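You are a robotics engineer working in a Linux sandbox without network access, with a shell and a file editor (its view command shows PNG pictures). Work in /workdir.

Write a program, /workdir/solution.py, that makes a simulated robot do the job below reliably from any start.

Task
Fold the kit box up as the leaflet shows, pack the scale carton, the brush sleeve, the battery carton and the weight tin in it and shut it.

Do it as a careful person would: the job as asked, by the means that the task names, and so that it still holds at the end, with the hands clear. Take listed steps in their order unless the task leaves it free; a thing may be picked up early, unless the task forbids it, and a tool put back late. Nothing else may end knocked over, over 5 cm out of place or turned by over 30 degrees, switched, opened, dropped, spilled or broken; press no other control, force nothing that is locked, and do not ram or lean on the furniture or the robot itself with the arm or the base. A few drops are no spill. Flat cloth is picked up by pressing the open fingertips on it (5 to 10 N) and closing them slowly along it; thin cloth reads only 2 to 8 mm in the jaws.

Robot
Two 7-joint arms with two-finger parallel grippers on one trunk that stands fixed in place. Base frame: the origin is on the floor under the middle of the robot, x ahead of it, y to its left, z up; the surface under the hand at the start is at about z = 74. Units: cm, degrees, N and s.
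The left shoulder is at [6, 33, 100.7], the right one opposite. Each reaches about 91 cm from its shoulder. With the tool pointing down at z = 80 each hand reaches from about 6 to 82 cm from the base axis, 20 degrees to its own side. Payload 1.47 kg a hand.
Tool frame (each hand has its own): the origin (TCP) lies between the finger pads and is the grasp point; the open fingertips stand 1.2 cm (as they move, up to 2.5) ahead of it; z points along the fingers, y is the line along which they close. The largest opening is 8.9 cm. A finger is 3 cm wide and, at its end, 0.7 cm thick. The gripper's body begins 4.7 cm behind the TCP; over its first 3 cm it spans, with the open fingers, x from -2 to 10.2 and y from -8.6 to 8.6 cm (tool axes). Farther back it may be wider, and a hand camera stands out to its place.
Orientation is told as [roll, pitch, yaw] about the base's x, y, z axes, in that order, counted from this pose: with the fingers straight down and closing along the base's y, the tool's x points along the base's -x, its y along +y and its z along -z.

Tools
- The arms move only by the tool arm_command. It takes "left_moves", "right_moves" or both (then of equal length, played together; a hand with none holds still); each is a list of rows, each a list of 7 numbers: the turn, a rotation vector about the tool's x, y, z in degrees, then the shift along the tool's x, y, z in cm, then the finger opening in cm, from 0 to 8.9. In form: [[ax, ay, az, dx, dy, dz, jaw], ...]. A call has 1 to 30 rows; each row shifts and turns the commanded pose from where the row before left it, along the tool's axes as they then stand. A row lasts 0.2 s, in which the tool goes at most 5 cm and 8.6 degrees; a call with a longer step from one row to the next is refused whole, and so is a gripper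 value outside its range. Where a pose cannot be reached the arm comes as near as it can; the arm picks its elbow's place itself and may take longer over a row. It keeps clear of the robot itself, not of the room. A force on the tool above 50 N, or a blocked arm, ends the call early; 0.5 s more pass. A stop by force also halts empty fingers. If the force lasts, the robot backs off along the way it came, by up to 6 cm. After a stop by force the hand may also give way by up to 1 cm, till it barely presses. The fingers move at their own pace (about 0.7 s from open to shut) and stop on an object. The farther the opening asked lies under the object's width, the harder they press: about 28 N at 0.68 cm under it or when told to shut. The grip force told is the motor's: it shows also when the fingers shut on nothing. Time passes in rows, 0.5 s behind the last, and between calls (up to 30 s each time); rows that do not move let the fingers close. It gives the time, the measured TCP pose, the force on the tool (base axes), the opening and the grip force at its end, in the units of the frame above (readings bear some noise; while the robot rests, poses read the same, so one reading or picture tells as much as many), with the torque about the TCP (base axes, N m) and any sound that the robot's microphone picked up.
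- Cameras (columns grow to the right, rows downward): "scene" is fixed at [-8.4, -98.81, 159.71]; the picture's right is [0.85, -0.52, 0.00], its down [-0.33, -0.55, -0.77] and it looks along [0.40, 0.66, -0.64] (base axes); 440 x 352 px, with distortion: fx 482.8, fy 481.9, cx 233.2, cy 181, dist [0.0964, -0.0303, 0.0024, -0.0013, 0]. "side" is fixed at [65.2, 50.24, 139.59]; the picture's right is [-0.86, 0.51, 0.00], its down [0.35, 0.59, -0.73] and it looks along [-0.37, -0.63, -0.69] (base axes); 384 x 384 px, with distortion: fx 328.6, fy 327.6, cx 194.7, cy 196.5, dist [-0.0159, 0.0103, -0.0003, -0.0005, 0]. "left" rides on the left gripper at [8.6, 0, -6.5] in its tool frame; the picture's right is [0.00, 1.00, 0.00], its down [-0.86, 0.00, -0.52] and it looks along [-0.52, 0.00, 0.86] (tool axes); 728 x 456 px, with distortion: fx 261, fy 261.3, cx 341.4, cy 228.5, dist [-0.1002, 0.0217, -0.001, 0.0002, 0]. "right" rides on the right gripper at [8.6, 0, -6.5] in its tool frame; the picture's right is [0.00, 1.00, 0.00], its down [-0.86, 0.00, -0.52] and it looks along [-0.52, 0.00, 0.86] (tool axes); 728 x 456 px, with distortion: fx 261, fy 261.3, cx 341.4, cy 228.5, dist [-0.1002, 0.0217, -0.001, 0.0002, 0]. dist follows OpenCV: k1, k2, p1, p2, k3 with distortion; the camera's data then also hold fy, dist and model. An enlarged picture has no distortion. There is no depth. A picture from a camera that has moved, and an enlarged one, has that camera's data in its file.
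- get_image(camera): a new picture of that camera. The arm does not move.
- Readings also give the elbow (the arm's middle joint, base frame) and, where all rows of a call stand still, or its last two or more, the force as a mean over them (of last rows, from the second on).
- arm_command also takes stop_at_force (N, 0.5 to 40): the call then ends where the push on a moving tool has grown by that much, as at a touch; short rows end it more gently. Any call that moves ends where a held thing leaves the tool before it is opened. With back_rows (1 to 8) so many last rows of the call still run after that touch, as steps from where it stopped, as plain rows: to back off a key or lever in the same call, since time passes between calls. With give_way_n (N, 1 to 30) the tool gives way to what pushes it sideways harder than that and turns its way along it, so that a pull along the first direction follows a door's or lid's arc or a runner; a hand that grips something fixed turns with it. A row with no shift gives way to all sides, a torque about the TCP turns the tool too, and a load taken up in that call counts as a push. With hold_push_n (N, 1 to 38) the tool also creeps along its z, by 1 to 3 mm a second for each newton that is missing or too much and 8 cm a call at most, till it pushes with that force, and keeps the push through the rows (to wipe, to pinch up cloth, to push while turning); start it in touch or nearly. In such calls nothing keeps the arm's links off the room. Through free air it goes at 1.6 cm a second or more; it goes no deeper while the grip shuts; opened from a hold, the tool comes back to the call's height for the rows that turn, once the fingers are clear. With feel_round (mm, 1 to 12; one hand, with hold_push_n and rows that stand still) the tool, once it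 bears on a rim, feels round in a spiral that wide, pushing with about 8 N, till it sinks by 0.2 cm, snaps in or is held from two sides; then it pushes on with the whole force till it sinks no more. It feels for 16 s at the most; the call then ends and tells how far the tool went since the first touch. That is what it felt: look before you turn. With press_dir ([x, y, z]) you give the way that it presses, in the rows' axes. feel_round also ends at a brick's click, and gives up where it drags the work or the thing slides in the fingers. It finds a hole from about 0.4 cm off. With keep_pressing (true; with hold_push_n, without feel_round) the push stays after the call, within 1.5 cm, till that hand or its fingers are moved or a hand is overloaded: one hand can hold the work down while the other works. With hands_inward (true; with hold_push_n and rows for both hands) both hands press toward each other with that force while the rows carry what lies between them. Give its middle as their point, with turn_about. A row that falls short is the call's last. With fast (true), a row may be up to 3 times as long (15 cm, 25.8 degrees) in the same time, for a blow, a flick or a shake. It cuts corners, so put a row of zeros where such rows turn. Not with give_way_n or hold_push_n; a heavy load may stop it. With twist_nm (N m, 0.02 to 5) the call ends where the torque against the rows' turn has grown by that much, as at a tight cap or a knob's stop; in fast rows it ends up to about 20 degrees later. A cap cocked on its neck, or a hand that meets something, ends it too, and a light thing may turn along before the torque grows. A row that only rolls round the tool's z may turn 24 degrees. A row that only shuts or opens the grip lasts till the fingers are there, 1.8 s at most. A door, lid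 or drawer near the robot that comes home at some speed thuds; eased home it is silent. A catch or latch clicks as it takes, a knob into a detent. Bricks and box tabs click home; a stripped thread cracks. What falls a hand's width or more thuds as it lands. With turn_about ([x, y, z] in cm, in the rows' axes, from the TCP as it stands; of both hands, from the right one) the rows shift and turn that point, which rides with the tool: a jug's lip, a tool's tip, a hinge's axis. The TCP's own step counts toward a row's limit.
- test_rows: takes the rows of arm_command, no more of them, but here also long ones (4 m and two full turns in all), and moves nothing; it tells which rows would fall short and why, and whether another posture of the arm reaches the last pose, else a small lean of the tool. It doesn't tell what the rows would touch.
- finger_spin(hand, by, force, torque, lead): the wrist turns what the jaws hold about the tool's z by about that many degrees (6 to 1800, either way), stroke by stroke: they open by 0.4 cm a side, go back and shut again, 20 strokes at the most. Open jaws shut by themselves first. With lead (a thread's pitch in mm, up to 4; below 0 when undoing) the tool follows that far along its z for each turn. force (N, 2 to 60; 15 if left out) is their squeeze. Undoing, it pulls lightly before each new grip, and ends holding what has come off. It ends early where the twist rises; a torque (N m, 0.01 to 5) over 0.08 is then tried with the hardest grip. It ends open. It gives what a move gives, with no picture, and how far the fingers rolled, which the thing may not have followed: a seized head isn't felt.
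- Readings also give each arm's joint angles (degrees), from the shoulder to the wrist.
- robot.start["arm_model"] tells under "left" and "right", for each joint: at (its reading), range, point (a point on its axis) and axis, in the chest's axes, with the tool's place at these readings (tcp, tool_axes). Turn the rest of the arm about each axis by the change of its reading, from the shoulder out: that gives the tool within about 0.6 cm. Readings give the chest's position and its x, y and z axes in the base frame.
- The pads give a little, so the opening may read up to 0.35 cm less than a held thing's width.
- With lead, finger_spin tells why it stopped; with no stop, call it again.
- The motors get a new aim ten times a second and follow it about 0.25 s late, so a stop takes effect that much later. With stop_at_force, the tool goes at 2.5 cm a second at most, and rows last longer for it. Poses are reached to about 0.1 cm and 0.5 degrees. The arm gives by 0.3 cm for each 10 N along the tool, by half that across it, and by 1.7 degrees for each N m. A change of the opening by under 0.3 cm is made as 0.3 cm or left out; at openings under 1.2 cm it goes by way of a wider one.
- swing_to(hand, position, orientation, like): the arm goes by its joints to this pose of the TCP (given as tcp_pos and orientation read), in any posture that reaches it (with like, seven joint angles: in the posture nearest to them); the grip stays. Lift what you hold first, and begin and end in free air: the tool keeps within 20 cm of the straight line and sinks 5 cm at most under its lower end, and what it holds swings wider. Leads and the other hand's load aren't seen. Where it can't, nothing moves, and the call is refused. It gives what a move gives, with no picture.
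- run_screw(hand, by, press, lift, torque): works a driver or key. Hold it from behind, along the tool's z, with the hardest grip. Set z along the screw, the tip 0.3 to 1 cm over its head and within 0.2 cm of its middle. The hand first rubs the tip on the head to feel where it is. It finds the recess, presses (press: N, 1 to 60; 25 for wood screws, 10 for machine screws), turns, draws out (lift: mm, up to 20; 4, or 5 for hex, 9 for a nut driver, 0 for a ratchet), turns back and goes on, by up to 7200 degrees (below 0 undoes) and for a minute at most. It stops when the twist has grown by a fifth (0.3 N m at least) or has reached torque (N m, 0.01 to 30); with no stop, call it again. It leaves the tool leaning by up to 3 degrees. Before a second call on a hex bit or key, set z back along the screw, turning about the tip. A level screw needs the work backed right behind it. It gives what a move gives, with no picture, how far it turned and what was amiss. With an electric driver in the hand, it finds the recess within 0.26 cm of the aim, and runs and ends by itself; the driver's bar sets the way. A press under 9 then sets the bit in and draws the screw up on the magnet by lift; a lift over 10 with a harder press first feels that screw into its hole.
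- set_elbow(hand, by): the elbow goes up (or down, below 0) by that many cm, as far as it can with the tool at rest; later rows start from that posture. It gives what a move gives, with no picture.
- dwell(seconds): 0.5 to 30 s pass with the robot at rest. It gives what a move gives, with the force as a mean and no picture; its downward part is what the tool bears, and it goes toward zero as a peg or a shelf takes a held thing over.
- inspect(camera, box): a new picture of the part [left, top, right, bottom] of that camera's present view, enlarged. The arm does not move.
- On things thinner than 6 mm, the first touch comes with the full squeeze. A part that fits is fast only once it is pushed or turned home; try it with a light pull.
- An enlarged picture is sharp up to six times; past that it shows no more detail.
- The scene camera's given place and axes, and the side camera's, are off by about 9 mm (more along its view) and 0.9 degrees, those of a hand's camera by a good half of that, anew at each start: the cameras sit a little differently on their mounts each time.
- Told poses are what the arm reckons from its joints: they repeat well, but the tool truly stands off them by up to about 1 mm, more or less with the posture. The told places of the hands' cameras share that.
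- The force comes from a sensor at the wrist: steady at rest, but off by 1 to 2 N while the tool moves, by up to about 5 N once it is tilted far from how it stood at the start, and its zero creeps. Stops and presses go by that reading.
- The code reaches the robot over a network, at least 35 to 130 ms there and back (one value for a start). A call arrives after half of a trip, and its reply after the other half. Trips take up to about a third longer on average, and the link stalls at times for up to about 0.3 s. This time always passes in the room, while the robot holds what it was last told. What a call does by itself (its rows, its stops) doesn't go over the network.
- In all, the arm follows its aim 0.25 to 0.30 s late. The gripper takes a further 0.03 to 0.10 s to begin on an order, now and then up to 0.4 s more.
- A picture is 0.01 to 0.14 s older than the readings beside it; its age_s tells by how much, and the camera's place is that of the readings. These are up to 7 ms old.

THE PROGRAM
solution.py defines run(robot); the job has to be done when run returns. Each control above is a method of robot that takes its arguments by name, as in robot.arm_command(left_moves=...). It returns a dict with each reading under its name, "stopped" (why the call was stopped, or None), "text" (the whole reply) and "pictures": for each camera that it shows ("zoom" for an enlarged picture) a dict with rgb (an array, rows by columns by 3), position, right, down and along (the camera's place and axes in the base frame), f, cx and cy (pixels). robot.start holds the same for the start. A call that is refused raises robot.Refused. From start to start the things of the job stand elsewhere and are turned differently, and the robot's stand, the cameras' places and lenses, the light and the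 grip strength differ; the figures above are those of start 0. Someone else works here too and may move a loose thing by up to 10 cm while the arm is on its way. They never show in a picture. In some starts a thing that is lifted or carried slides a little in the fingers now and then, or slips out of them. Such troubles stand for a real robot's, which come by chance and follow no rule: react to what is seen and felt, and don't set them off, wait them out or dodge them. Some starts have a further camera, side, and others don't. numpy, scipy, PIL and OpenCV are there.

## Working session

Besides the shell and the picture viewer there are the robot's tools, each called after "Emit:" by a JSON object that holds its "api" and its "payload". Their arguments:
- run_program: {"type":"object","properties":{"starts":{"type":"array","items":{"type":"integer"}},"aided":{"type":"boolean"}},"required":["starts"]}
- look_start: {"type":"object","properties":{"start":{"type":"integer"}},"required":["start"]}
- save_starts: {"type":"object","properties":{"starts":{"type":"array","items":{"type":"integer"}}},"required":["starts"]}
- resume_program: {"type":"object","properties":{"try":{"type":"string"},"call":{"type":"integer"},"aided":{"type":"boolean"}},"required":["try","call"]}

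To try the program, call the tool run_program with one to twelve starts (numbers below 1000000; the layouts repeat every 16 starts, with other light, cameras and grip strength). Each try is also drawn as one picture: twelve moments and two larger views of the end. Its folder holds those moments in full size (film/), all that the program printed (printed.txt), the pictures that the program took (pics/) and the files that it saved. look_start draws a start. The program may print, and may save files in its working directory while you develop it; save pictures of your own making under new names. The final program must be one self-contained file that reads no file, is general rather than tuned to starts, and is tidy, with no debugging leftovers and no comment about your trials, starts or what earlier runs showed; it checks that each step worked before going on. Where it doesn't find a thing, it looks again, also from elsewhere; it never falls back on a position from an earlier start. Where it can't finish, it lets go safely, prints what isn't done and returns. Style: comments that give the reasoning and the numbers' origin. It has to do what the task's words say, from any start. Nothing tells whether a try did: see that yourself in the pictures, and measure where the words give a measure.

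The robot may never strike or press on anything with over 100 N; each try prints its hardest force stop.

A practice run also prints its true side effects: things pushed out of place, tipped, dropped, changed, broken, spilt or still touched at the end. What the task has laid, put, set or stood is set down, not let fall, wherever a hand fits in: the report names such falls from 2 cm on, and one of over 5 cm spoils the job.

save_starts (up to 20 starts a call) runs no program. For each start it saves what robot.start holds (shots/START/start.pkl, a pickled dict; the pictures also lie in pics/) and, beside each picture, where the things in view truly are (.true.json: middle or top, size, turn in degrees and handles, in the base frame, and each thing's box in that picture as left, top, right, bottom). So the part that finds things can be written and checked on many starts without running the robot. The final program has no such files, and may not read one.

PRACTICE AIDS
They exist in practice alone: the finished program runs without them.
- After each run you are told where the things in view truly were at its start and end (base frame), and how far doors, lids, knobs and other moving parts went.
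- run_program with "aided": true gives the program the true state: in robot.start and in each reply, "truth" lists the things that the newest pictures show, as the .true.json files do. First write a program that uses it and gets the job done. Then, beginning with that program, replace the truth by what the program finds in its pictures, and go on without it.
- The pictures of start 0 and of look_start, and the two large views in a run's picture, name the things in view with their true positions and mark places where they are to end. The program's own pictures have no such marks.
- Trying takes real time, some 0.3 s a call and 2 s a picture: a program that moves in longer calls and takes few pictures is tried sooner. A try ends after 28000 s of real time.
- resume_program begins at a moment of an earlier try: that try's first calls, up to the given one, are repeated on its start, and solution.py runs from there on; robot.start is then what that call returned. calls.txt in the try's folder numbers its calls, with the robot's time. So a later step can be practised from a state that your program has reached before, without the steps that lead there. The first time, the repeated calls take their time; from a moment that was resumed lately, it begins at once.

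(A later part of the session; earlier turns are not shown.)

View /workdir/v/scenes.png

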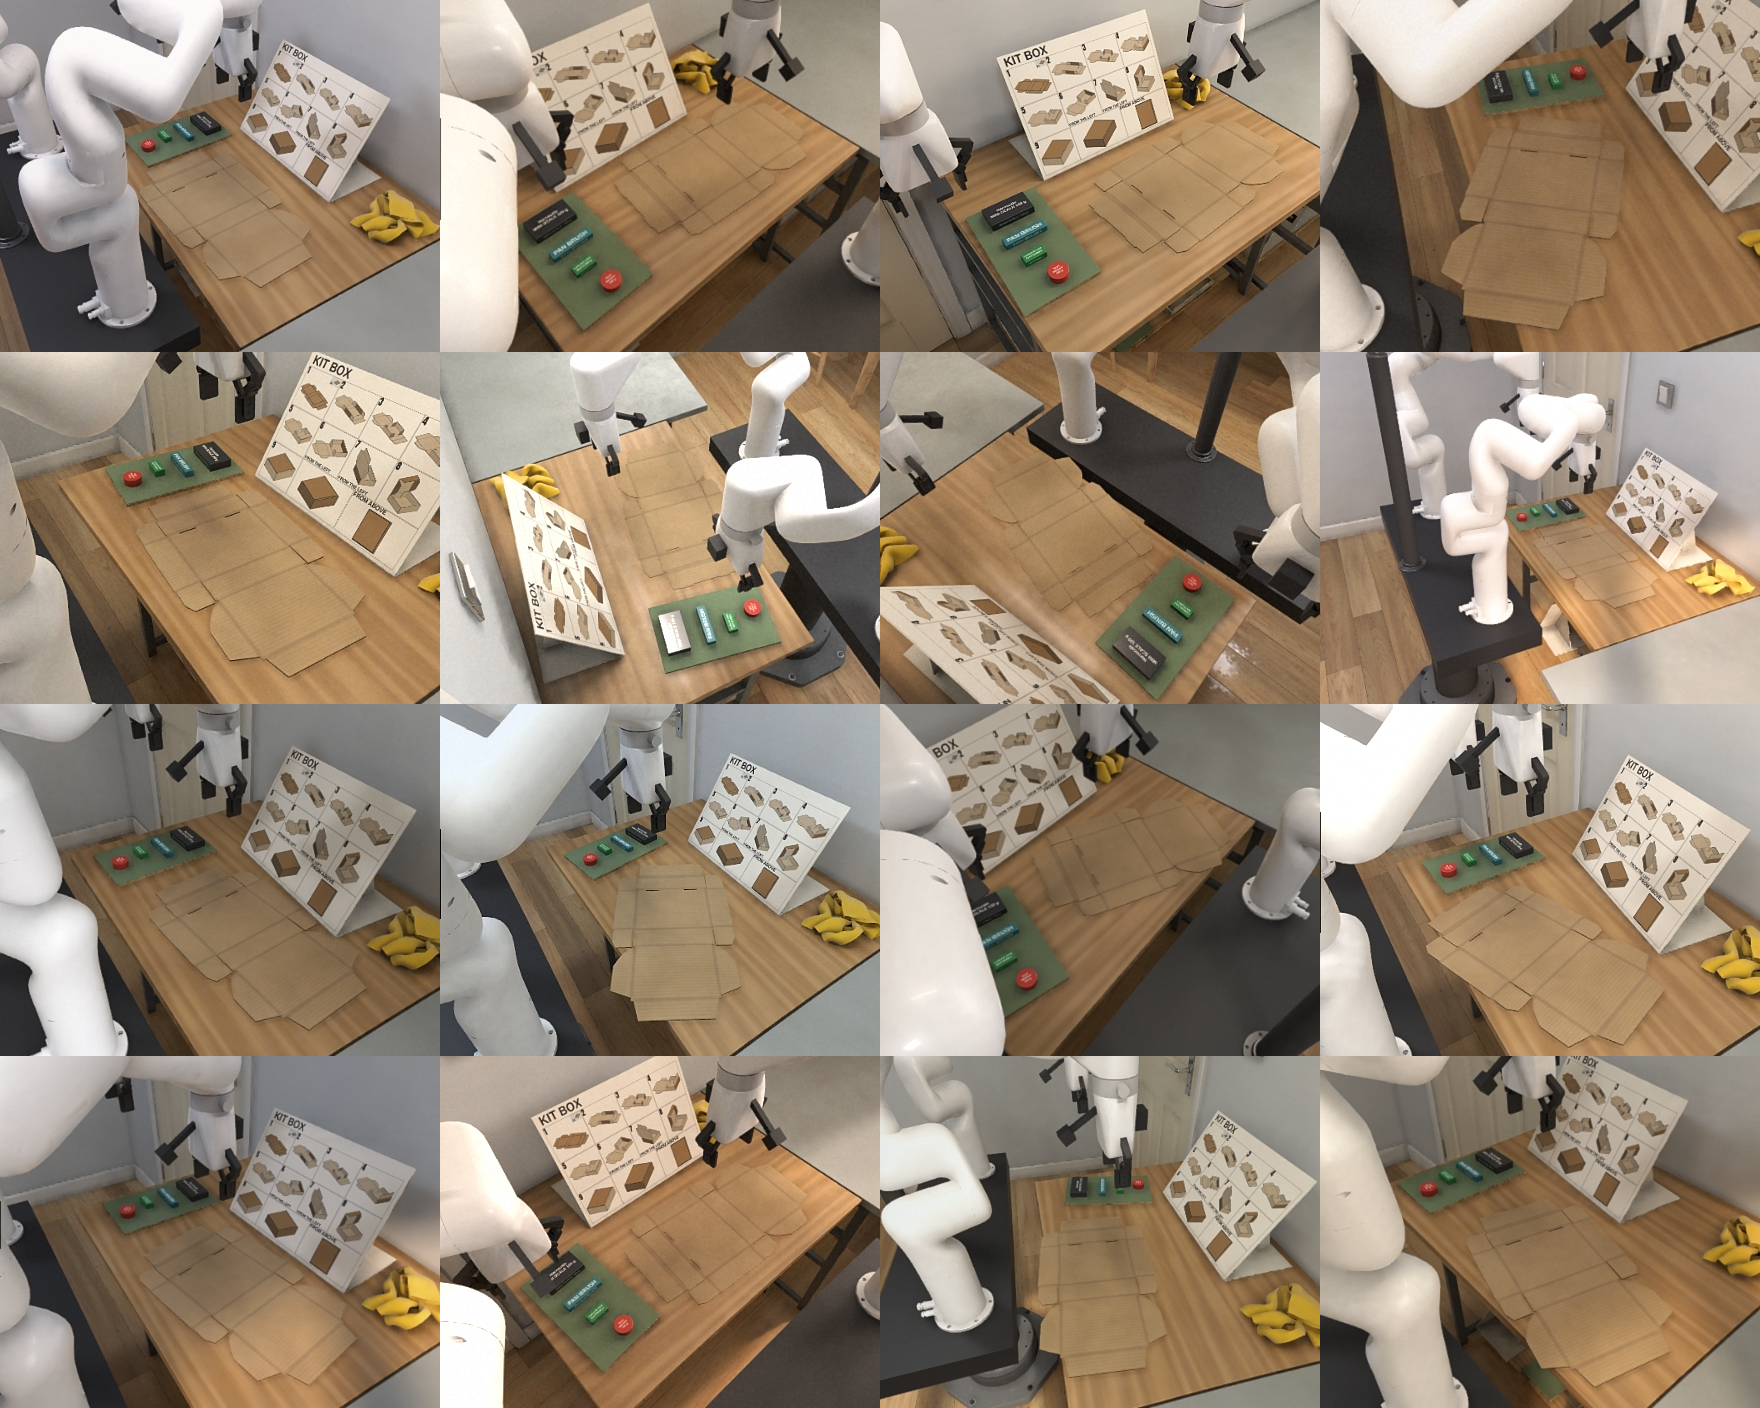

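View /workdir/v/rights.png

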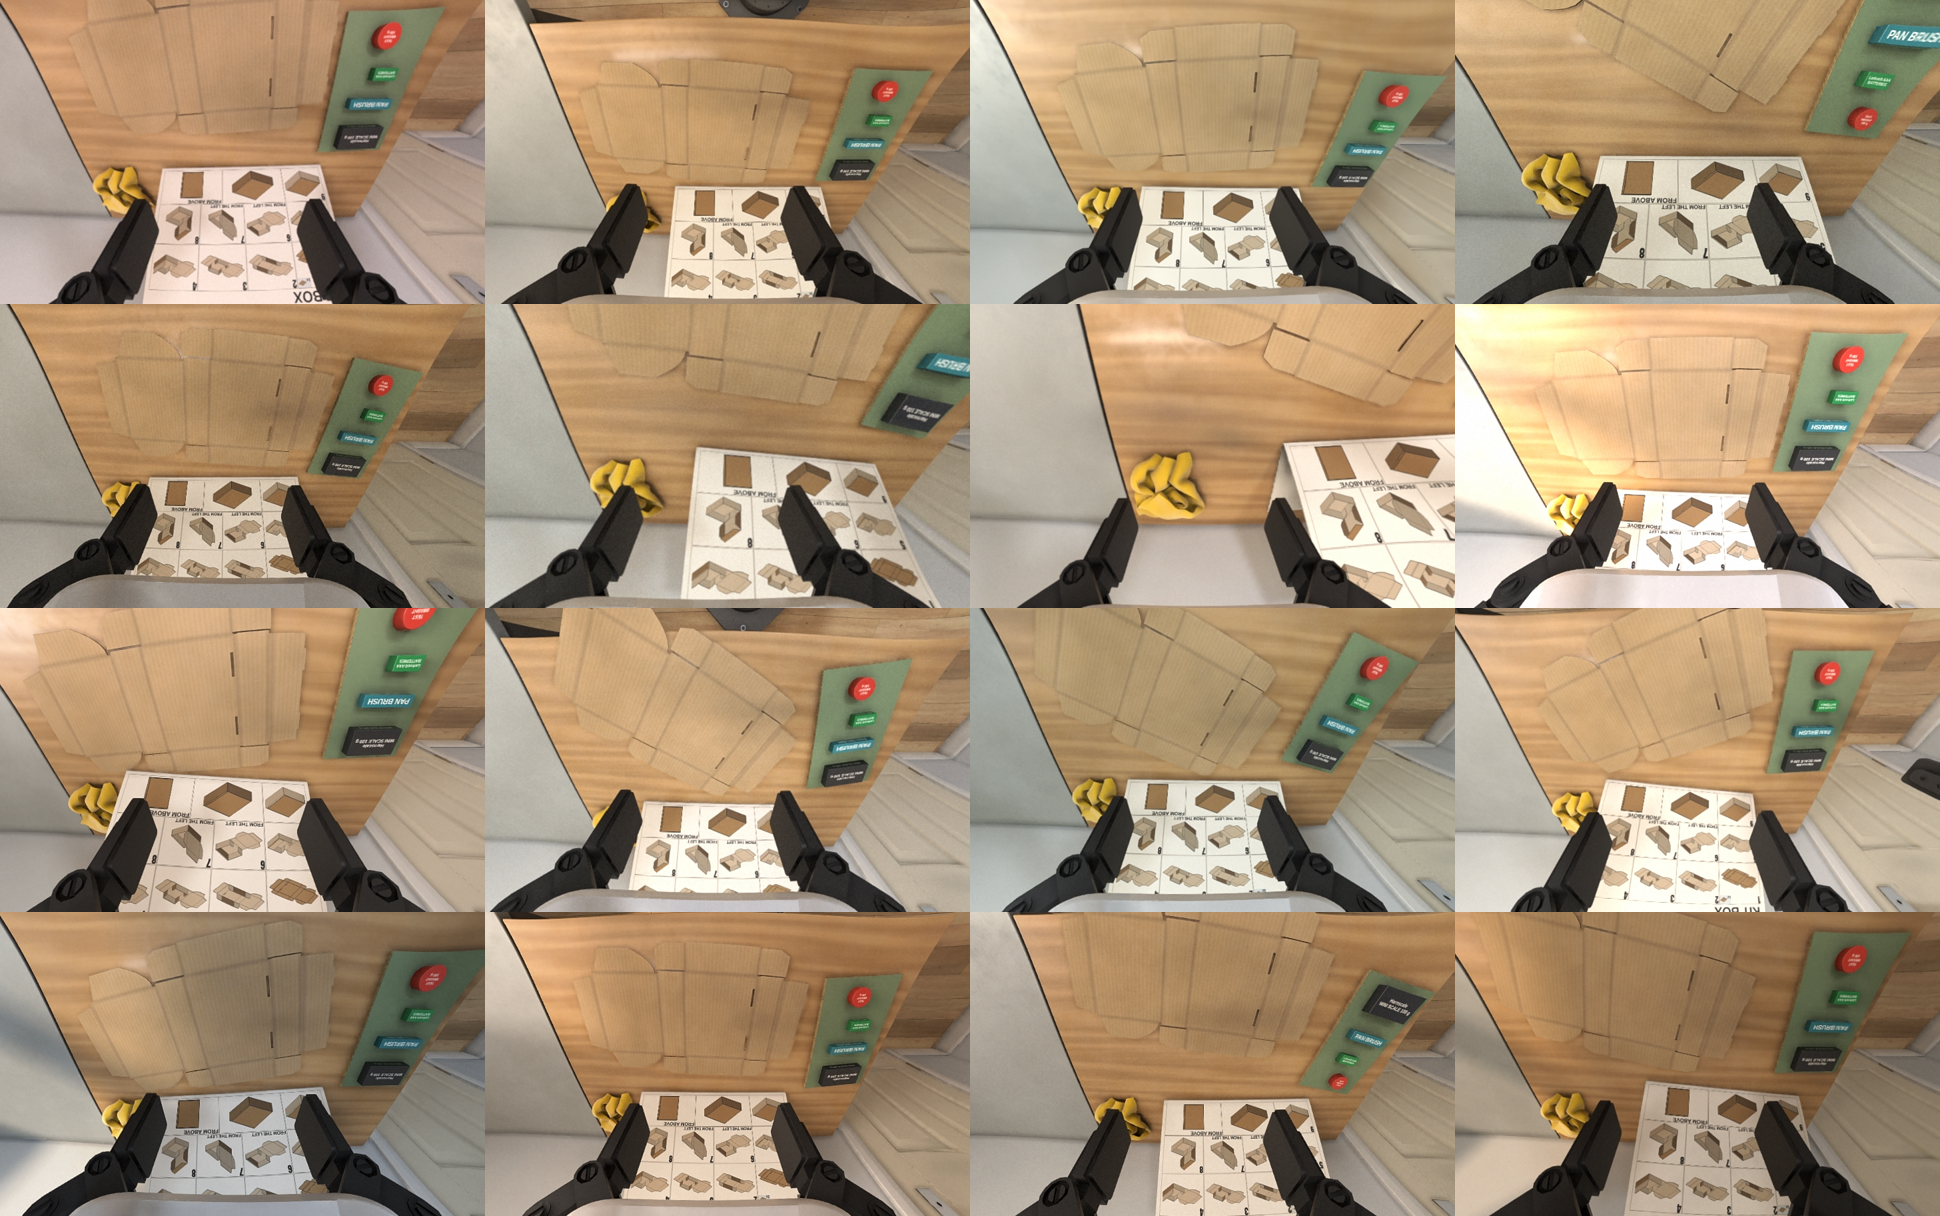

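```bash
cd /workdir; python3 -c "
import json,glob,pickle
for i in range(16):
    T={}
    for f in glob.glob(f'shots/{i}/pics/*.true.json'):
        for t in json.load(open(f))['things']: T[t['name']]=t
    d=pickle.load(open(f'shots/{i}/start.pkl','rb'))
    print('==',i,list(d['pictures']),d['left_tcp_pos'],d['right_tcp_pos'],d['chest position'], 'f',d['pictures']['left']['f'])
    for n in ['kit box','kit box inside','goods board','leaflet','scale carton','brush sleeve','battery carton','weight tin']:
        t=T.get(n)
        if t: print('  ',n,t.get('centre',t.get('top')),t['size'],t['yaw'],t.get('foot_top_z'))
    print('  ',[n for n in T if n not in ['kit box','kit box inside','goods board','leaflet','scale carton','brush sleeve','battery carton','weight tin']])
"
```

```text
== 0 ['scene', 'right', 'left', 'side'] [40.83, 21.64, 106.58] [44.07, -14.07, 105.73] [-0.02, 0.0, 100.69] f 261.0
   kit box [37.5, -12.6, 74.1] [19.3, 15.3, 0.3] -176.0 [74.0, 74.3]
   kit box inside [37.5, -12.8, 74.3] [16.6, 11.6] -176.0 None
   goods board [42.7, 16.4, 74.4] [17.0, 29.0, 0.9] -87.0 [74.0, 74.9]
   leaflet [71.8, -10.2, 87.3] [42.0, 19.3, 26.5] -88.0 [74.0, 100.5]
   scale carton [52.7, 16.9, 75.9] [10.0, 5.6, 2.1] -87.0 [74.9, 77.0]
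   brush sleeve [44.7, 16.5, 75.7] [9.6, 2.2, 1.7] -87.0 [74.9, 76.6]
   battery carton [38.6, 17.2, 75.7] [4.8, 2.4, 1.7] -87.0 [74.9, 76.6]
   weight tin [32.2, 14.9, 75.8] [4.2, 4.2, 1.9] -87.0 [74.9, 76.8]
   ['kit box left side', 'kit box left back ear', 'kit box back wall', 'kit box left front ear', 'kit box front wall', 'kit box wall top', 'kit box right side', 'kit box left lid wing']
== 1 ['scene', 'right', 'left', 'side'] [42.7, 17.8, 108.06] [39.47, -24.13, 104.7] [0.0, -0.01, 100.72] f 261.0
   kit box [48.1, -22.7, 74.1] [19.3, 15.3, 0.3] 176.0 [74.0, 74.3]
   kit box inside [48.1, -22.8, 74.3] [16.6, 11.6] 176.0 None
   goods board [47.7, 12.6, 74.4] [17.0, 29.0, 0.9] -89.0 [74.0, 74.9]
   scale carton [57.7, 12.7, 75.9] [10.0, 5.6, 2.1] -89.0 [74.9, 77.0]
   brush sleeve [49.7, 12.6, 75.7] [9.6, 2.2, 1.7] -89.0 [74.9, 76.6]
   battery carton [43.7, 13.6, 75.7] [4.8, 2.4, 1.7] -89.0 [74.9, 76.6]
   weight tin [37.2, 11.5, 75.8] [4.2, 4.2, 1.9] -89.0 [74.9, 76.8]
   ['kit box right side', 'kit box right back ear', 'kit box back wall', 'kit box right front ear', 'kit box front wall', 'kit box wall top', 'kit box right lid wing', 'kit box lid', 'kit box inner wall']
== 2 ['scene', 'right', 'left', 'side'] [55.17, 29.97, 97.52] [45.13, -23.36, 101.58] [-0.01, -0.0, 100.7] f 261.0
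   kit box [47.2, -19.6, 74.1] [19.3, 15.3, 0.3] -177.0 [74.0, 74.3]
   kit box inside [47.3, -19.8, 74.3] [16.6, 11.6] -177.0 None
   goods board [53.4, 16.1, 74.4] [17.0, 29.0, 0.9] -93.0 [74.0, 74.9]
   scale carton [63.4, 15.7, 75.9] [10.0, 5.6, 2.1] -93.0 [74.9, 77.0]
   brush sleeve [55.4, 16.1, 75.7] [9.6, 2.2, 1.7] -93.0 [74.9, 76.6]
   battery carton [49.5, 17.3, 75.7] [4.8, 2.4, 1.7] -93.0 [74.9, 76.6]
   weight tin [42.9, 15.7, 75.8] [4.2, 4.2, 1.9] -93.0 [74.9, 76.8]
   ['kit box back wall', 'kit box right side', 'kit box right back ear', 'kit box front wall', 'kit box left side', 'kit box left back ear', 'kit box lid', 'kit box right front ear', 'kit box wall top']
== 3 ['scene', 'right', 'left', 'side'] [45.1, 27.21, 102.02] [62.91, -17.37, 97.41] [-0.01, -0.02, 100.7] f 261.0
   kit box [45.6, -14.4, 74.1] [19.3, 15.3, 0.3] 151.0 [74.0, 74.3]
   kit box inside [45.6, -14.5, 74.3] [16.6, 11.6] 151.0 None
   goods board [53.8, 16.4, 74.4] [17.0, 29.0, 0.9] 85.0 [74.0, 74.9]
   leaflet [82.9, -13.1, 87.3] [42.0, 19.3, 26.5] -91.0 [74.0, 100.5]
   scale carton [43.8, 17.3, 75.9] [10.0, 5.6, 2.1] 85.0 [74.9, 77.0]
   brush sleeve [51.8, 16.6, 75.7] [9.6, 2.2, 1.7] 85.0 [74.9, 76.6]
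   battery carton [57.7, 15.1, 75.7] [4.8, 2.4, 1.7] 85.0 [74.9, 76.6]
   weight tin [64.3, 16.5, 75.8] [4.2, 4.2, 1.9] 85.0 [74.9, 76.8]
   ['kit box left front ear', 'kit box left side', 'kit box left back ear', 'kit box front wall', 'kit box wall top', 'kit box inner wall', 'kit box back wall', 'kit box left lid wing']
== 4 ['scene', 'right', 'left', 'side'] [37.56, 27.0, 108.22] [43.94, -14.5, 105.71] [-0.01, 0.0, 100.7] f 261.0
   kit box [46.3, -10.5, 74.1] [19.3, 15.3, 0.3] 176.0 [74.0, 74.3]
   kit box inside [46.3, -10.6, 74.3] [16.6, 11.6] 176.0 None
   scale carton [60.2, 17.2, 75.9] [10.0, 5.6, 2.1] -97.0 [74.9, 77.0]
   brush sleeve [52.2, 18.2, 75.7] [9.6, 2.2, 1.7] -97.0 [74.9, 76.6]
   battery carton [46.4, 19.9, 75.7] [4.8, 2.4, 1.7] -97.0 [74.9, 76.6]
   weight tin [39.7, 18.7, 75.8] [4.2, 4.2, 1.9] -97.0 [74.9, 76.8]
   ['kit box back wall', 'kit box right side', 'kit box right back ear', 'kit box front wall', 'kit box left side', 'kit box left back ear', 'kit box lid', 'kit box wall top', 'kit box right front ear', 'kit box right lid wing']
== 5 ['scene', 'right', 'left', 'side'] [44.54, 12.55, 103.7] [55.67, -29.45, 99.52] [0.01, -0.01, 100.69] f 261.0
   kit box [39.7, -18.9, 74.1] [19.3, 15.3, 0.3] 173.0 [74.0, 74.3]
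   kit box inside [39.7, -19.0, 74.3] [16.6, 11.6] 173.0 None
   goods board [46.3, 11.7, 74.4] [17.0, 29.0, 0.9] -100.0 [74.0, 74.9]
   leaflet [76.3, -12.6, 87.3] [42.0, 19.3, 26.5] -96.0 [74.0, 100.5]
   scale carton [56.1, 9.9, 75.9] [10.0, 5.6, 2.1] -100.0 [74.9, 77.0]
   brush sleeve [48.3, 11.3, 75.7] [9.6, 2.2, 1.7] -100.0 [74.9, 76.6]
   battery carton [42.5, 13.4, 75.7] [4.8, 2.4, 1.7] -100.0 [74.9, 76.6]
   weight tin [35.8, 12.5, 75.8] [4.2, 4.2, 1.9] -100.0 [74.9, 76.8]
   ['kit box left back ear', 'kit box left side', 'kit box left lid wing', 'kit box back wall', 'kit box left front ear', 'kit box lid', 'kit box inner wall', 'kit box wall top']
== 6 ['scene', 'right', 'left', 'side'] [36.99, 35.13, 108.28] [54.97, -33.01, 96.65] [-0.03, 0.0, 100.7] f 261.0
   kit box [35.8, -7.3, 74.1] [19.3, 15.3, 0.3] 166.0 [74.0, 74.3]
   kit box inside [35.8, -7.4, 74.3] [16.6, 11.6] 166.0 None
   goods board [38.4, 22.5, 74.4] [17.0, 29.0, 0.9] -92.0 [74.0, 74.9]
   leaflet [68.8, 4.4, 87.3] [42.0, 19.3, 26.5] -87.0 [74.0, 100.5]
   scale carton [48.4, 22.2, 75.9] [10.0, 5.6, 2.1] -92.0 [74.9, 77.0]
   brush sleeve [40.4, 22.4, 75.7] [9.6, 2.2, 1.7] -92.0 [74.9, 76.6]
   battery carton [34.5, 23.6, 75.7] [4.8, 2.4, 1.7] -92.0 [74.9, 76.6]
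   weight tin [27.9, 21.9, 75.8] [4.2, 4.2, 1.9] -92.0 [74.9, 76.8]
   ['kit box left lid wing', 'duster', 'kit box left back ear', 'kit box left side', 'kit box lid', 'kit box lid flap', 'kit box back wall', 'kit box left front ear']
== 7 ['scene', 'right', 'left', 'side'] [41.12, 21.11, 108.18] [43.01, -17.04, 101.38] [0.01, 0.01, 100.7] f 261.0
   kit box [46.5, -15.5, 74.1] [19.3, 15.3, 0.3] -179.0 [74.0, 74.3]
   kit box inside [46.5, -15.7, 74.3] [16.6, 11.6] -179.0 None
   scale carton [54.6, 13.2, 75.9] [10.0, 5.6, 2.1] -90.0 [74.9, 77.0]
   brush sleeve [46.6, 13.2, 75.7] [9.6, 2.2, 1.7] -90.0 [74.9, 76.6]
   battery carton [40.6, 14.1, 75.7] [4.8, 2.4, 1.7] -90.0 [74.9, 76.6]
   weight tin [34.1, 12.1, 75.8] [4.2, 4.2, 1.9] -90.0 [74.9, 76.8]
   ['kit box right side', 'kit box back wall', 'kit box front wall', 'kit box right back ear', 'kit box right front ear', 'kit box wall top', 'kit box left side', 'kit box inner wall', 'kit box left back ear', 'kit box lid']
== 8 ['scene', 'right', 'left', 'side'] [42.52, 18.28, 105.07] [44.87, -11.31, 100.42] [0.0, 0.01, 100.7] f 261.0
   kit box [43.6, -17.0, 74.2] [19.3, 15.3, 0.3] -175.0 [74.0, 74.3]
   kit box inside [43.6, -17.2, 74.3] [16.6, 11.6] -175.0 None
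   goods board [40.5, 17.2, 74.4] [17.0, 29.0, 0.9] -88.0 [74.0, 74.9]
   leaflet [69.9, -14.3, 87.3] [42.0, 19.3, 26.5] -94.0 [74.0, 100.5]
   scale carton [50.5, 17.6, 75.9] [10.0, 5.6, 2.1] -88.0 [74.9, 77.0]
   brush sleeve [42.5, 17.3, 75.7] [9.6, 2.2, 1.7] -88.0 [74.9, 76.6]
   battery carton [36.5, 18.0, 75.7] [4.8, 2.4, 1.7] -88.0 [74.9, 76.6]
   weight tin [30.0, 15.8, 75.8] [4.2, 4.2, 1.9] -88.0 [74.9, 76.8]
   ['kit box front wall', 'kit box wall top', 'kit box inner wall', 'kit box left front ear', 'kit box left side', 'kit box right front ear', 'kit box right side', 'kit box back wall']
== 9 ['scene', 'right', 'left', 'side'] [39.91, 23.34, 104.03] [43.48, -15.75, 102.66] [0.0, -0.01, 100.7] f 261.0
   kit box [49.1, -16.9, 74.1] [19.3, 15.3, 0.3] 148.0 [74.0, 74.3]
   kit box inside [49.0, -17.0, 74.3] [16.6, 11.6] 148.0 None
   goods board [49.4, 15.9, 74.4] [17.0, 29.0, 0.9] -81.0 [74.0, 74.9]
   scale carton [59.3, 17.5, 75.9] [10.0, 5.6, 2.1] -81.0 [74.9, 77.0]
   brush sleeve [51.4, 16.2, 75.7] [9.6, 2.2, 1.7] -81.0 [74.9, 76.6]
   battery carton [45.3, 16.2, 75.7] [4.8, 2.4, 1.7] -81.0 [74.9, 76.6]
   weight tin [39.2, 13.2, 75.8] [4.2, 4.2, 1.9] -81.0 [74.9, 76.8]
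   ['kit box right side', 'kit box back wall', 'kit box right back ear', 'kit box front wall', 'kit box right front ear', 'kit box wall top', 'kit box left side', 'kit box lid', 'kit box inner wall']
== 10 ['scene', 'right', 'left', 'side'] [40.74, 21.93, 105.26] [43.08, -17.0, 104.81] [-0.0, -0.01, 100.69] f 261.0
   kit box [43.1, -18.7, 74.1] [19.3, 15.3, 0.3] 154.0 [74.0, 74.3]
   kit box inside [43.1, -18.8, 74.3] [16.6, 11.6] 154.0 None
   goods board [44.7, 17.0, 74.4] [17.0, 29.0, 0.9] -106.0 [74.0, 74.9]
   scale carton [54.4, 14.3, 75.9] [10.0, 5.6, 2.1] -106.0 [74.9, 77.0]
   brush sleeve [46.7, 16.5, 75.7] [9.6, 2.2, 1.7] -106.0 [74.9, 76.6]
   battery carton [41.2, 19.1, 75.7] [4.8, 2.4, 1.7] -106.0 [74.9, 76.6]
   weight tin [34.4, 18.9, 75.8] [4.2, 4.2, 1.9] -106.0 [74.9, 76.8]
   ['kit box front wall', 'kit box right side', 'kit box wall top', 'kit box back wall', 'kit box left side', 'kit box right front ear', 'kit box inner wall', 'kit box left front ear', 'kit box right back ear']
== 11 ['scene', 'right', 'left', 'side'] [44.19, 13.93, 98.9] [42.82, -17.56, 106.6] [0.01, 0.01, 100.71] f 261.0
   kit box [39.6, -18.1, 74.1] [19.3, 15.3, 0.3] -161.0 [74.0, 74.3]
   kit box inside [39.6, -18.2, 74.3] [16.6, 11.6] -161.0 None
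   goods board [46.2, 13.4, 74.4] [17.0, 29.0, 0.9] -88.0 [74.0, 74.9]
   scale carton [56.2, 13.8, 75.9] [10.0, 5.6, 2.1] -88.0 [74.9, 77.0]
   brush sleeve [48.2, 13.5, 75.7] [9.6, 2.2, 1.7] -88.0 [74.9, 76.6]
   battery carton [42.2, 14.2, 75.7] [4.8, 2.4, 1.7] -88.0 [74.9, 76.6]
   weight tin [35.8, 11.9, 75.8] [4.2, 4.2, 1.9] -88.0 [74.9, 76.8]
   ['kit box left front ear', 'kit box inner wall', 'kit box wall top', 'kit box left side', 'kit box back wall', 'kit box front wall', 'kit box left back ear', 'kit box right side', 'kit box right back ear']
== 12 ['scene', 'right', 'left', 'side'] [40.11, 23.06, 106.5] [44.63, -12.17, 100.85] [0.01, 0.01, 100.7] f 261.0
   kit box [46.6, -11.2, 74.1] [19.3, 15.3, 0.3] -169.0 [74.0, 74.3]
   kit box inside [46.6, -11.3, 74.3] [16.6, 11.6] -169.0 None
   scale carton [57.7, 24.3, 75.9] [10.0, 5.6, 2.1] -90.0 [74.9, 77.0]
   brush sleeve [49.7, 24.3, 75.7] [9.6, 2.2, 1.7] -90.0 [74.9, 76.6]
   battery carton [43.7, 25.2, 75.7] [4.8, 2.4, 1.7] -90.0 [74.9, 76.6]
   weight tin [37.3, 23.2, 75.8] [4.2, 4.2, 1.9] -90.0 [74.9, 76.8]
   ['kit box back wall', 'kit box right side', 'kit box front wall', 'kit box right back ear', 'kit box wall top', 'kit box left side', 'kit box right front ear', 'kit box inner wall', 'kit box left back ear', 'kit box left front ear']
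== 13 ['scene', 'right', 'left', 'side'] [47.82, 27.45, 102.66] [43.72, -15.21, 105.96] [0.0, -0.02, 100.7] f 261.0
   kit box [46.0, -13.6, 74.1] [19.3, 15.3, 0.3] 177.0 [74.0, 74.3]
   kit box inside [46.0, -13.8, 74.3] [16.6, 11.6] 177.0 None
   goods board [50.3, 18.8, 74.4] [17.0, 29.0, 0.9] -85.0 [74.0, 74.9]
   scale carton [60.2, 19.8, 75.9] [10.0, 5.6, 2.1] -85.0 [74.9, 77.0]
   brush sleeve [52.3, 19.0, 75.7] [9.6, 2.2, 1.7] -85.0 [74.9, 76.6]
   battery carton [46.2, 19.4, 75.7] [4.8, 2.4, 1.7] -85.0 [74.9, 76.6]
   weight tin [39.9, 16.8, 75.8] [4.2, 4.2, 1.9] -85.0 [74.9, 76.8]
   ['kit box back wall', 'kit box right side', 'kit box front wall', 'kit box right back ear', 'kit box left side', 'kit box wall top', 'kit box right front ear', 'kit box left back ear', 'kit box inner wall']
== 14 ['scene', 'right', 'left', 'side'] [43.79, 15.01, 102.03] [42.92, -31.78, 104.87] [0.0, 0.01, 100.7] f 261.0
   kit box [38.4, -25.4, 74.1] [19.3, 15.3, 0.3] 172.0 [74.0, 74.3]
   kit box inside [38.4, -25.6, 74.3] [16.6, 11.6] 172.0 None
   goods board [50.2, 7.4, 74.4] [17.0, 29.0, 0.9] 77.0 [74.0, 74.9]
   scale carton [40.5, 9.7, 75.9] [10.0, 5.6, 2.1] 77.0 [74.9, 77.0]
   brush sleeve [48.3, 7.9, 75.7] [9.6, 2.2, 1.7] 77.0 [74.9, 76.6]
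   battery carton [53.9, 5.5, 75.7] [4.8, 2.4, 1.7] 77.0 [74.9, 76.6]
   weight tin [60.6, 6.0, 75.8] [4.2, 4.2, 1.9] 77.0 [74.9, 76.8]
   ['kit box back wall', 'kit box left back ear', 'kit box left side', 'kit box lid', 'kit box left lid wing', 'kit box front wall', 'kit box left front ear', 'kit box right back ear', 'kit box right side']
== 15 ['scene', 'right', 'left', 'side'] [40.64, 22.19, 106.72] [45.0, -10.88, 103.34] [0.0, 0.01, 100.7] f 261.0
   kit box [43.2, -17.9, 74.1] [19.3, 15.3, 0.3] 166.0 [74.0, 74.3]
   kit box inside [43.2, -18.1, 74.3] [16.6, 11.6] 166.0 None
   goods board [45.5, 19.8, 74.4] [17.0, 29.0, 0.9] -89.0 [74.0, 74.9]
   scale carton [55.5, 19.9, 75.9] [10.0, 5.6, 2.1] -89.0 [74.9, 77.0]
   brush sleeve [47.5, 19.8, 75.7] [9.6, 2.2, 1.7] -89.0 [74.9, 76.6]
   battery carton [41.5, 20.7, 75.7] [4.8, 2.4, 1.7] -89.0 [74.9, 76.6]
   weight tin [35.0, 18.7, 75.8] [4.2, 4.2, 1.9] -89.0 [74.9, 76.8]
   ['kit box front wall', 'kit box wall top', 'kit box inner wall', 'kit box left front ear', 'kit box right front ear', 'kit box left side', 'kit box right side', 'kit box back wall', 'kit box left back ear']
```

```bash
cd /workdir; cat > solution.py <<'EOF'
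import numpy as np, pickle
from PIL import Image
def run(robot):
    s=robot.start
    print(s.get('truth'))
    def save(r,name,cam='zoom'):
        Image.fromarray(r['pictures'][cam]['rgb']).save(name+'.png')
    # tilt right hand so that the camera faces the leaflet
    r=robot.swing_to(hand='right',position=[45,-10,103],orientation=[0,-15,0])
    print(r['text'])
    r=robot.get_image(camera='right'); save(r,'full','right')
    r=robot.swing_to(hand='right',position=[45,-10,100],orientation=[0,-35,0])
    print(r['text'])
    r=robot.get_image(camera='right'); save(r,'full2','right')
    r=robot.inspect(camera='scene',box=[240,30,400,210]); save(r,'sc')
    print({k:v for k,v in r['pictures']['zoom'].items() if k!='rgb'}, r['pictures']['zoom']['rgb'].shape)
EOF
```

```text
(no output)
```

Emit:
{"api": "run_program", "payload": {"starts": [0], "aided": true}}

```text
start 0: the program ran to its end; ended at 3 s after 5 calls; force stops 0; side effects: none; picture: runs/002_start0/film.png
truly, at the start (base frame, cm): kit box middle [37.5, -12.6, 74.1], turned -176.0 degrees; scale carton middle [52.7, 16.9, 75.9], turned -87.0 degrees; kit box inside top [37.5, -12.8, 74.3], turned -176.0 degrees; brush sleeve middle [44.7, 16.5, 75.7], turned -87.0 degrees; battery carton middle [38.6, 17.2, 75.7], turned -87.0 degrees; weight tin middle [32.2, 14.9, 75.8], turned -87.0 degrees; kit box left side middle [49.8, -11.7, 74.1], turned to 0.0 degrees (shut 90.0, open 0.0); goods board middle [42.7, 16.4, 74.4], turned -87.0 degrees; kit box left back ear middle [50.5, -22.0, 74.1], turned to 0.0 degrees (shut 90.0, open 0.0); kit box back wall middle [38.2, -22.9, 74.1], turned to -0.0 degrees (shut 90.0, open 0.0); kit box left front ear middle [49.0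, -1.5, 74.1], turned to -0.0 degrees (shut 90.0, open 0.0); kit box front wall middle [36.7, -2.3, 74.1], turned to -0.0 degrees (shut 90.0, open 0.0); kit box wall top middle [36.5, 0.7, 74.1], turned to -0.0 degrees (shut 90.0, open 0.0); leaflet middle [71.8, -10.2, 87.3], turned -88.0 degrees; kit box right side middle [25.2, -13.5, 74.1], turned to 0.0 degrees (shut 90.0, open 0.0); kit box left lid wing middle [50.1, -32.2, 74.1], turned to 0.0 degrees (shut 90.0, open 0.0)
truly, at the end (base frame, cm): kit box middle [37.5, -12.6, 74.1], turned -176.0 degrees; scale carton middle [52.7, 16.9, 75.9], turned -87.0 degrees; kit box inside top [37.5, -12.8, 74.3], turned -176.0 degrees; brush sleeve middle [44.7, 16.5, 75.7], turned -87.0 degrees; battery carton middle [38.6, 17.2, 75.7], turned -87.0 degrees; weight tin middle [32.2, 14.9, 75.8], turned -87.0 degrees; kit box left side middle [49.8, -11.7, 74.1], turned to 0.0 degrees (shut 90.0, open 0.0); kit box left front ear middle [49.0, -1.5, 74.1], turned to -0.0 degrees (shut 90.0, open 0.0); kit box front wall middle [36.7, -2.3, 74.1], turned to -0.0 degrees (shut 90.0, open 0.0); kit box left back ear middle [50.5, -22.0, 74.1], turned to 0.0 degrees (shut 90.0, open 0.0); kit box wall top middle [36.5, 0.7, 74.1], turned to -0.0 degrees (shut 90.0, open 0.0); kit box back wall middle [38.2, -22.9, 74.1], turned to -0.0 degrees (shut 90.0, open 0.0); kit box inner wall middle [36.3, 3.6, 74.1], turned to -0.0 degrees (shut 90.0, open 0.0); leaflet middle [71.8, -10.2, 87.3], turned -88.0 degrees; goods board middle [42.7, 16.4, 74.4], turned -87.0 degrees; kit box right side middle [25.2, -13.5, 74.1], turned to 0.0 degrees (shut 90.0, open 0.0)
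truly, parts that move: kit box left side turns from 90 (shut) to 0 (open) degrees: 0 at the start, 0 to 0 on the way, 0 at the end; kit box left back ear turns from 90 (shut) to 0 (open) degrees: 0 at the start, 0 to 0 on the way, 0 at the end; kit box back wall turns from 90 (shut) to 0 (open) degrees: -0 at the start, -0 to -0 on the way, -0 at the end; kit box left front ear turns from 90 (shut) to 0 (open) degrees: -0 at the start, -0 to -0 on the way, -0 at the end; kit box front wall turns from 90 (shut) to 0 (open) degrees: -0 at the start, -0 to -0 on the way, -0 at the end; kit box wall top turns from 90 (shut) to 0 (open) degrees: -0 at the start, -0 to -0 on the way, -0 at the end; kit box right side turns from 90 (shut) to 0 (open) degrees: 0 at the start, 0 to 0 on the way, 0 at the end; kit box left lid wing turns from 90 (shut) to 0 (open) degrees: 0 at the start, 0 to 0 on the way, 0 at the end
it box front wall', 'centre': [36.7, -2.3, 74.1], 'moves': 'turns', 'axis': [1.0, 0.07, 0.0], 'pivot': [36.9, -5.0, 74.1], 'now': -0.0, 'shut_open': [90.0, 0.0]}, {'name': 'kit box wall top', 'centre': [36.5, 0.7, 74.1], 'moves': 'turns', 'axis': [1.0, 0.07, 0.0], 'pivot': [36.6, 0.3, 74.1], 'now': -0.0, 'shut_open': [90.0, 0.0]}, {'name': 'leaflet', 'centre': [71.8, -10.2, 87.3], 'size': [42.0, 19.3, 26.5], 'yaw': -88.0, 'tilt': 0, 'foot_top_z': [74.0, 100.5]}, {'name': 'kit box right side', 'centre': [25.2, -13.5, 74.1], 'moves': 'turns', 'axis': [-0.07, 1.0, 0.0], 'pivot': [27.8, -13.3, 74.1], 'now': 0.0, 'shut_open': [90.0, 0.0]}, {'name': 'kit box left lid wing', 'centre': [50.1, -32.2, 74.1], 'handles': [[51.9, -33.4, 74.1]], 'moves': 'turns', 'axis': [0.07, -1.0, 0.0], 'pivot': [48.1, -32.0, 74.1], 'now': 0.0, 'shut_open': [90.0, 0.0]}]
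time: 1.1
left_tcp_pos: [40.84, 21.64, 106.57]
left_orientation: [0.0, 0.0, -0.1]
left_force: [-0.1, -0.1, -0.1]
left_wrist_torque: [0.01, -0.01, 0.0]
left_grip_width: 8.88
left_gripper_force: 0.1
left_joint angles: [37.2, -22.8, -15.5, 122.2, -6.1, 80.0, -156.2]
left_elbow: [1.51, 38.19, 129.69]
right_tcp_pos: [45.05, -10.03, 102.99]
right_orientation: [-0.2, -15.0, -0.2]
right_force: [0.3, -0.1, 0.3]
right_wrist_torque: [0.02, 0.05, 0.0]
right_grip_width: 8.88
right_gripper_force: 0.0
right_joint angles: [78.3, -18.9, -39.1, 124.5, -24.8, 60.8, -129.7]
right_elbow: [8.1, -39.21, 129.69]
chest position: [-0.02, 0.0, 100.69]
chest axes: [[1.0, 0.0, 0.0], [0.0, 1.0, 0.0], [0.0, 0.0, 1.0]]
time: 2.6
left_tcp_pos: [40.84, 21.64, 106.58]
left_orientation: [0.0, 0.0, -0.1]
left_force: [0.0, 0.3, -0.1]
left_wrist_torque: [-0.03, 0.01, 0.0]
left_grip_width: 8.88
left_gripper_force: 0.1
left_joint angles: [37.2, -22.8, -15.5, 122.2, -6.1, 80.0, -156.2]
left_elbow: [1.51, 38.19, 129.69]
right_tcp_pos: [44.96, -9.98, 99.98]
right_orientation: [0.1, -35.2, 0.1]
right_force: [0.0, 0.3, 0.0]
right_wrist_torque: [-0.03, 0.01, -0.03]
right_grip_width: 8.88
right_gripper_force: 0.1
right_joint angles: [66.2, -23.8, -26.9, 142.0, -51.7, 41.6, -106.9]
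right_elbow: [5.1, -40.89, 129.4]
chest position: [-0.02, 0.01, 100.69]
chest axes: [[1.0, 0.0, 0.0], [0.0, 1.0, -0.0001], [0.0, 0.0001, 1.0]]
{'position': array([ -8.4 , -98.81, 159.71]), 'right': array([ 0.8547, -0.5191,  0.    ]), 'down': array([-0.3332, -0.5486, -0.7669]), 'along': array([ 0.3981,  0.6554, -0.6418]), 'f': 944.6, 'cx': 51.7, 'cy': 293.9, 'age_s': 0.063} (351, 440, 3)
```

```bash
cd /workdir; ls -R runs | head -50; cat runs/002_start0/calls.txt
```

```text
runs:
002_start0

runs/002_start0:
calls.txt
film
film.png
full.png
full2.png
pics
printed.txt
sc.png
solution.py

runs/002_start0/film:
00_0s.png
01_0s.png
02_0s.png
03_0s.png
04_0s.png
05_0s.png
06_3s.png
07_3s.png
08_3s.png
09_3s.png
10_3s.png
11_3s.png

runs/002_start0/pics:
000_left.json
000_left.png
000_right.json
000_right.png
000_scene.json
000_scene.png
000_side.json
000_side.png
002_right.json
002_right.png
004_right.json
004_right.png
005_zoom.json
005_zoom.png
1 1.1 s swing_to
2 1.2 s get_image
3 2.6 s swing_to
4 2.7 s get_image
5 2.9 s inspect
```

View /workdir/runs/002_start0/full2.png

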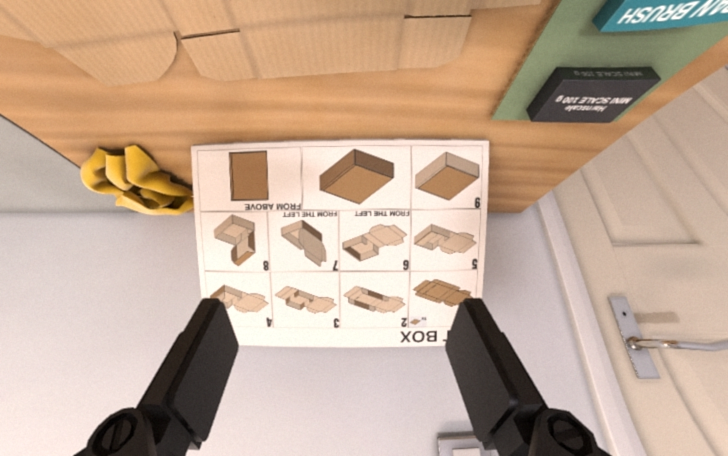

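View /workdir/runs/002_start0/sc.png

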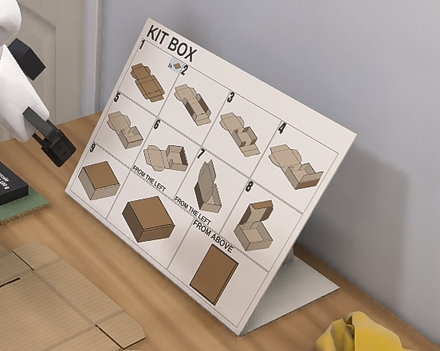

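```bash
cd /workdir; cat > solution.py <<'EOF'
import numpy as np, pickle
from PIL import Image
def run(robot):
    def save(r,name,cam='zoom'):
        Image.fromarray(r['pictures'][cam]['rgb']).save(name+'.png')
        pickle.dump(r['pictures'][cam],open(name+'.pkl','wb'))
    r=robot.swing_to(hand='right',position=[45,-10,100],orientation=[0,-35,0])
    boxes={'p1':[410,268,488,332],'p2':[338,268,416,332],'p3':[268,268,346,332],'p4':[198,268,276,332],
           'p5':[408,208,486,272],'p6':[336,208,414,272],'p7':[265,208,343,272],'p8':[196,208,274,272],
           'p9':[405,143,492,212],'p10':[300,143,412,212],'p11':[195,143,305,212]}
    for k,b in boxes.items():
        r=robot.inspect(camera='right',box=b); save(r,k)
    r=robot.swing_to(hand='left',position=[40,35,106],orientation=[0,0,0])
    r=robot.swing_to(hand='right',position=[33,-20,102],orientation=[0,31,0])
    print(r['text'])
    r=robot.get_image(camera='right'); save(r,'top','right')
    for i,b in enumerate([[170,60,370,230],[340,60,560,230],[170,200,370,370],[340,200,560,370]]):
        r=robot.inspect(camera='right',box=b); save(r,'t%d'%i)
EOF
```

```text
(no output)
```

Emit:
{"api": "run_program", "payload": {"starts": [0], "aided": true}}

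```text
start 0: the program ran to its end; ended at 9 s after 19 calls; force stops 0; side effects: none; picture: runs/003_start0/film.png
truly, at the start (base frame, cm): kit box middle [37.5, -12.6, 74.1], turned -176.0 degrees; scale carton middle [52.7, 16.9, 75.9], turned -87.0 degrees; kit box inside top [37.5, -12.8, 74.3], turned -176.0 degrees; brush sleeve middle [44.7, 16.5, 75.7], turned -87.0 degrees; battery carton middle [38.6, 17.2, 75.7], turned -87.0 degrees; weight tin middle [32.2, 14.9, 75.8], turned -87.0 degrees; kit box left side middle [49.8, -11.7, 74.1], turned to 0.0 degrees (shut 90.0, open 0.0); goods board middle [42.7, 16.4, 74.4], turned -87.0 degrees; kit box left back ear middle [50.5, -22.0, 74.1], turned to 0.0 degrees (shut 90.0, open 0.0); kit box back wall middle [38.2, -22.9, 74.1], turned to -0.0 degrees (shut 90.0, open 0.0); kit box left front ear middle [49.0, -1.5, 74.1], turned to -0.0 degrees (shut 90.0, open 0.0); kit box front wall middle [36.7, -2.3, 74.1], turned to -0.0 degrees (shut 90.0, open 0.0); kit box wall top middle [36.5, 0.7, 74.1], turned to -0.0 degrees (shut 90.0, open 0.0); leaflet middle [71.8, -10.2, 87.3], turned -88.0 degrees; kit box right side middle [25.2, -13.5, 74.1], turned to 0.0 degrees (shut 90.0, open 0.0); kit box left lid wing middle [50.1, -32.2, 74.1], turned to 0.0 degrees (shut 90.0, open 0.0)
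truly, at the end (base frame, cm): kit box middle [37.5, -12.6, 74.1], turned -176.0 degrees; scale carton middle [52.7, 16.9, 75.9], turned -87.0 degrees; kit box inside top [37.5, -12.8, 74.3], turned -176.0 degrees; brush sleeve middle [44.7, 16.5, 75.7], turned -87.0 degrees; battery carton middle [38.6, 17.2, 75.7], turned -87.0 degrees; weight tin middle [32.2, 14.9, 75.8], turned -87.0 degrees; kit box back wall middle [38.2, -22.9, 74.1], turned to -0.0 degrees (shut 90.0, open 0.0); kit box right back ear middle [25.9, -23.7, 74.1], turned to 0.0 degrees (shut 90.0, open 0.0); kit box right side middle [25.2, -13.5, 74.1], turned to 0.0 degrees (shut 90.0, open 0.0); kit box lid middle [38.9, -32.7, 74.1], turned to 0.0 degrees (shut 90.0, open 0.0); kit box right lid wing middle [27.7, -33.8, 74.1], turned to 0.0 degrees (shut 90.0, open 0.0); kit box left back ear middle [50.5, -22.0, 74.1], turned to 0.0 degrees (shut 90.0, open 0.0); kit box front wall middle [36.7, -2.3, 74.1], turned to -0.0 degrees (shut 90.0, open 0.0); kit box left side middle [49.8, -11.7, 74.1], turned to 0.0 degrees (shut 90.0, open 0.0); kit box right front ear middle [24.5, -3.2, 74.1], turned to -0.0 degrees (shut 90.0, open 0.0); kit box wall top middle [36.5, 0.7, 74.1], turned to -0.0 degrees (shut 90.0, open 0.0)
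truly, parts that move: kit box left side turns from 90 (shut) to 0 (open) degrees: 0 at the start, 0 to 0 on the way, 0 at the end; kit box left back ear turns from 90 (shut) to 0 (open) degrees: 0 at the start, 0 to 0 on the way, 0 at the end; kit box back wall turns from 90 (shut) to 0 (open) degrees: -0 at the start, -0 to -0 on the way, -0 at the end; kit box left front ear turns from 90 (shut) to 0 (open) degrees: -0 at the start, -0 to -0 on the way, -0 at the end; kit box front wall turns from 90 (shut) to 0 (open) degrees: -0 at the start, -0 to -0 on the way, -0 at the end; kit box wall top turns from 90 (shut) to 0 (open) degrees: -0 at the start, -0 to -0 on the way, -0 at the end; kit box right side turns from 90 (shut) to 0 (open) degrees: 0 at the start, 0 to 0 on the way, 0 at the end; kit box left lid wing turns from 90 (shut) to 0 (open) degrees: 0 at the start, 0 to 0 on the way, 0 at the end
time: 8.1
left_tcp_pos: [40.06, 34.94, 106.0]
left_orientation: [0.0, -0.1, -0.1]
left_force: [0.1, 0.1, 0.1]
left_wrist_torque: [-0.01, 0.01, 0.0]
left_grip_width: 8.88
left_gripper_force: 0.0
left_joint angles: [43.5, -34.8, -34.7, 126.5, -19.1, 83.5, -164.0]
left_elbow: [-1.49, 44.2, 127.2]
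right_tcp_pos: [33.02, -19.97, 101.99]
right_orientation: [-0.1, 30.9, -0.2]
right_force: [0.3, 0.4, -0.2]
right_wrist_torque: [-0.02, 0.06, 0.0]
right_grip_width: 8.88
right_gripper_force: 0.1
right_joint angles: [77.3, -17.5, -52.8, 118.6, 0.6, 99.7, -150.6]
right_elbow: [8.78, -39.59, 129.6]
chest position: [-0.02, 0.01, 100.69]
chest axes: [[1.0, 0.0, 0.0], [0.0, 1.0, -0.0001], [0.0, 0.0001, 1.0]]
```

```bash
cd /workdir; python3 -c "
from PIL import Image
for name,ks in (('a',[1,2,3,4]),('b',[5,6,7,8]),('c',[9,10,11])):
    ims=[Image.open(f'runs/003_start0/p{k}.png').rotate(180) for k in ks]
    print([i.size for i in ims])
    W=Image.new('RGB',(1800,1440),'white')
    for i,im in enumerate(ims):
        s=min(900/im.size[0],720/im.size[1])
        W.paste(im.resize((int(im.size[0]*s),int(im.size[1]*s)),Image.LANCZOS),((i%2)*900,(i//2)*720))
    W.save(f'v/leaf_{name}.png')
"
```

```text
[(728, 453), (728, 453), (728, 453), (728, 453)]
[(728, 453), (728, 453), (728, 453), (728, 453)]
[(728, 453), (728, 453), (728, 453)]
```

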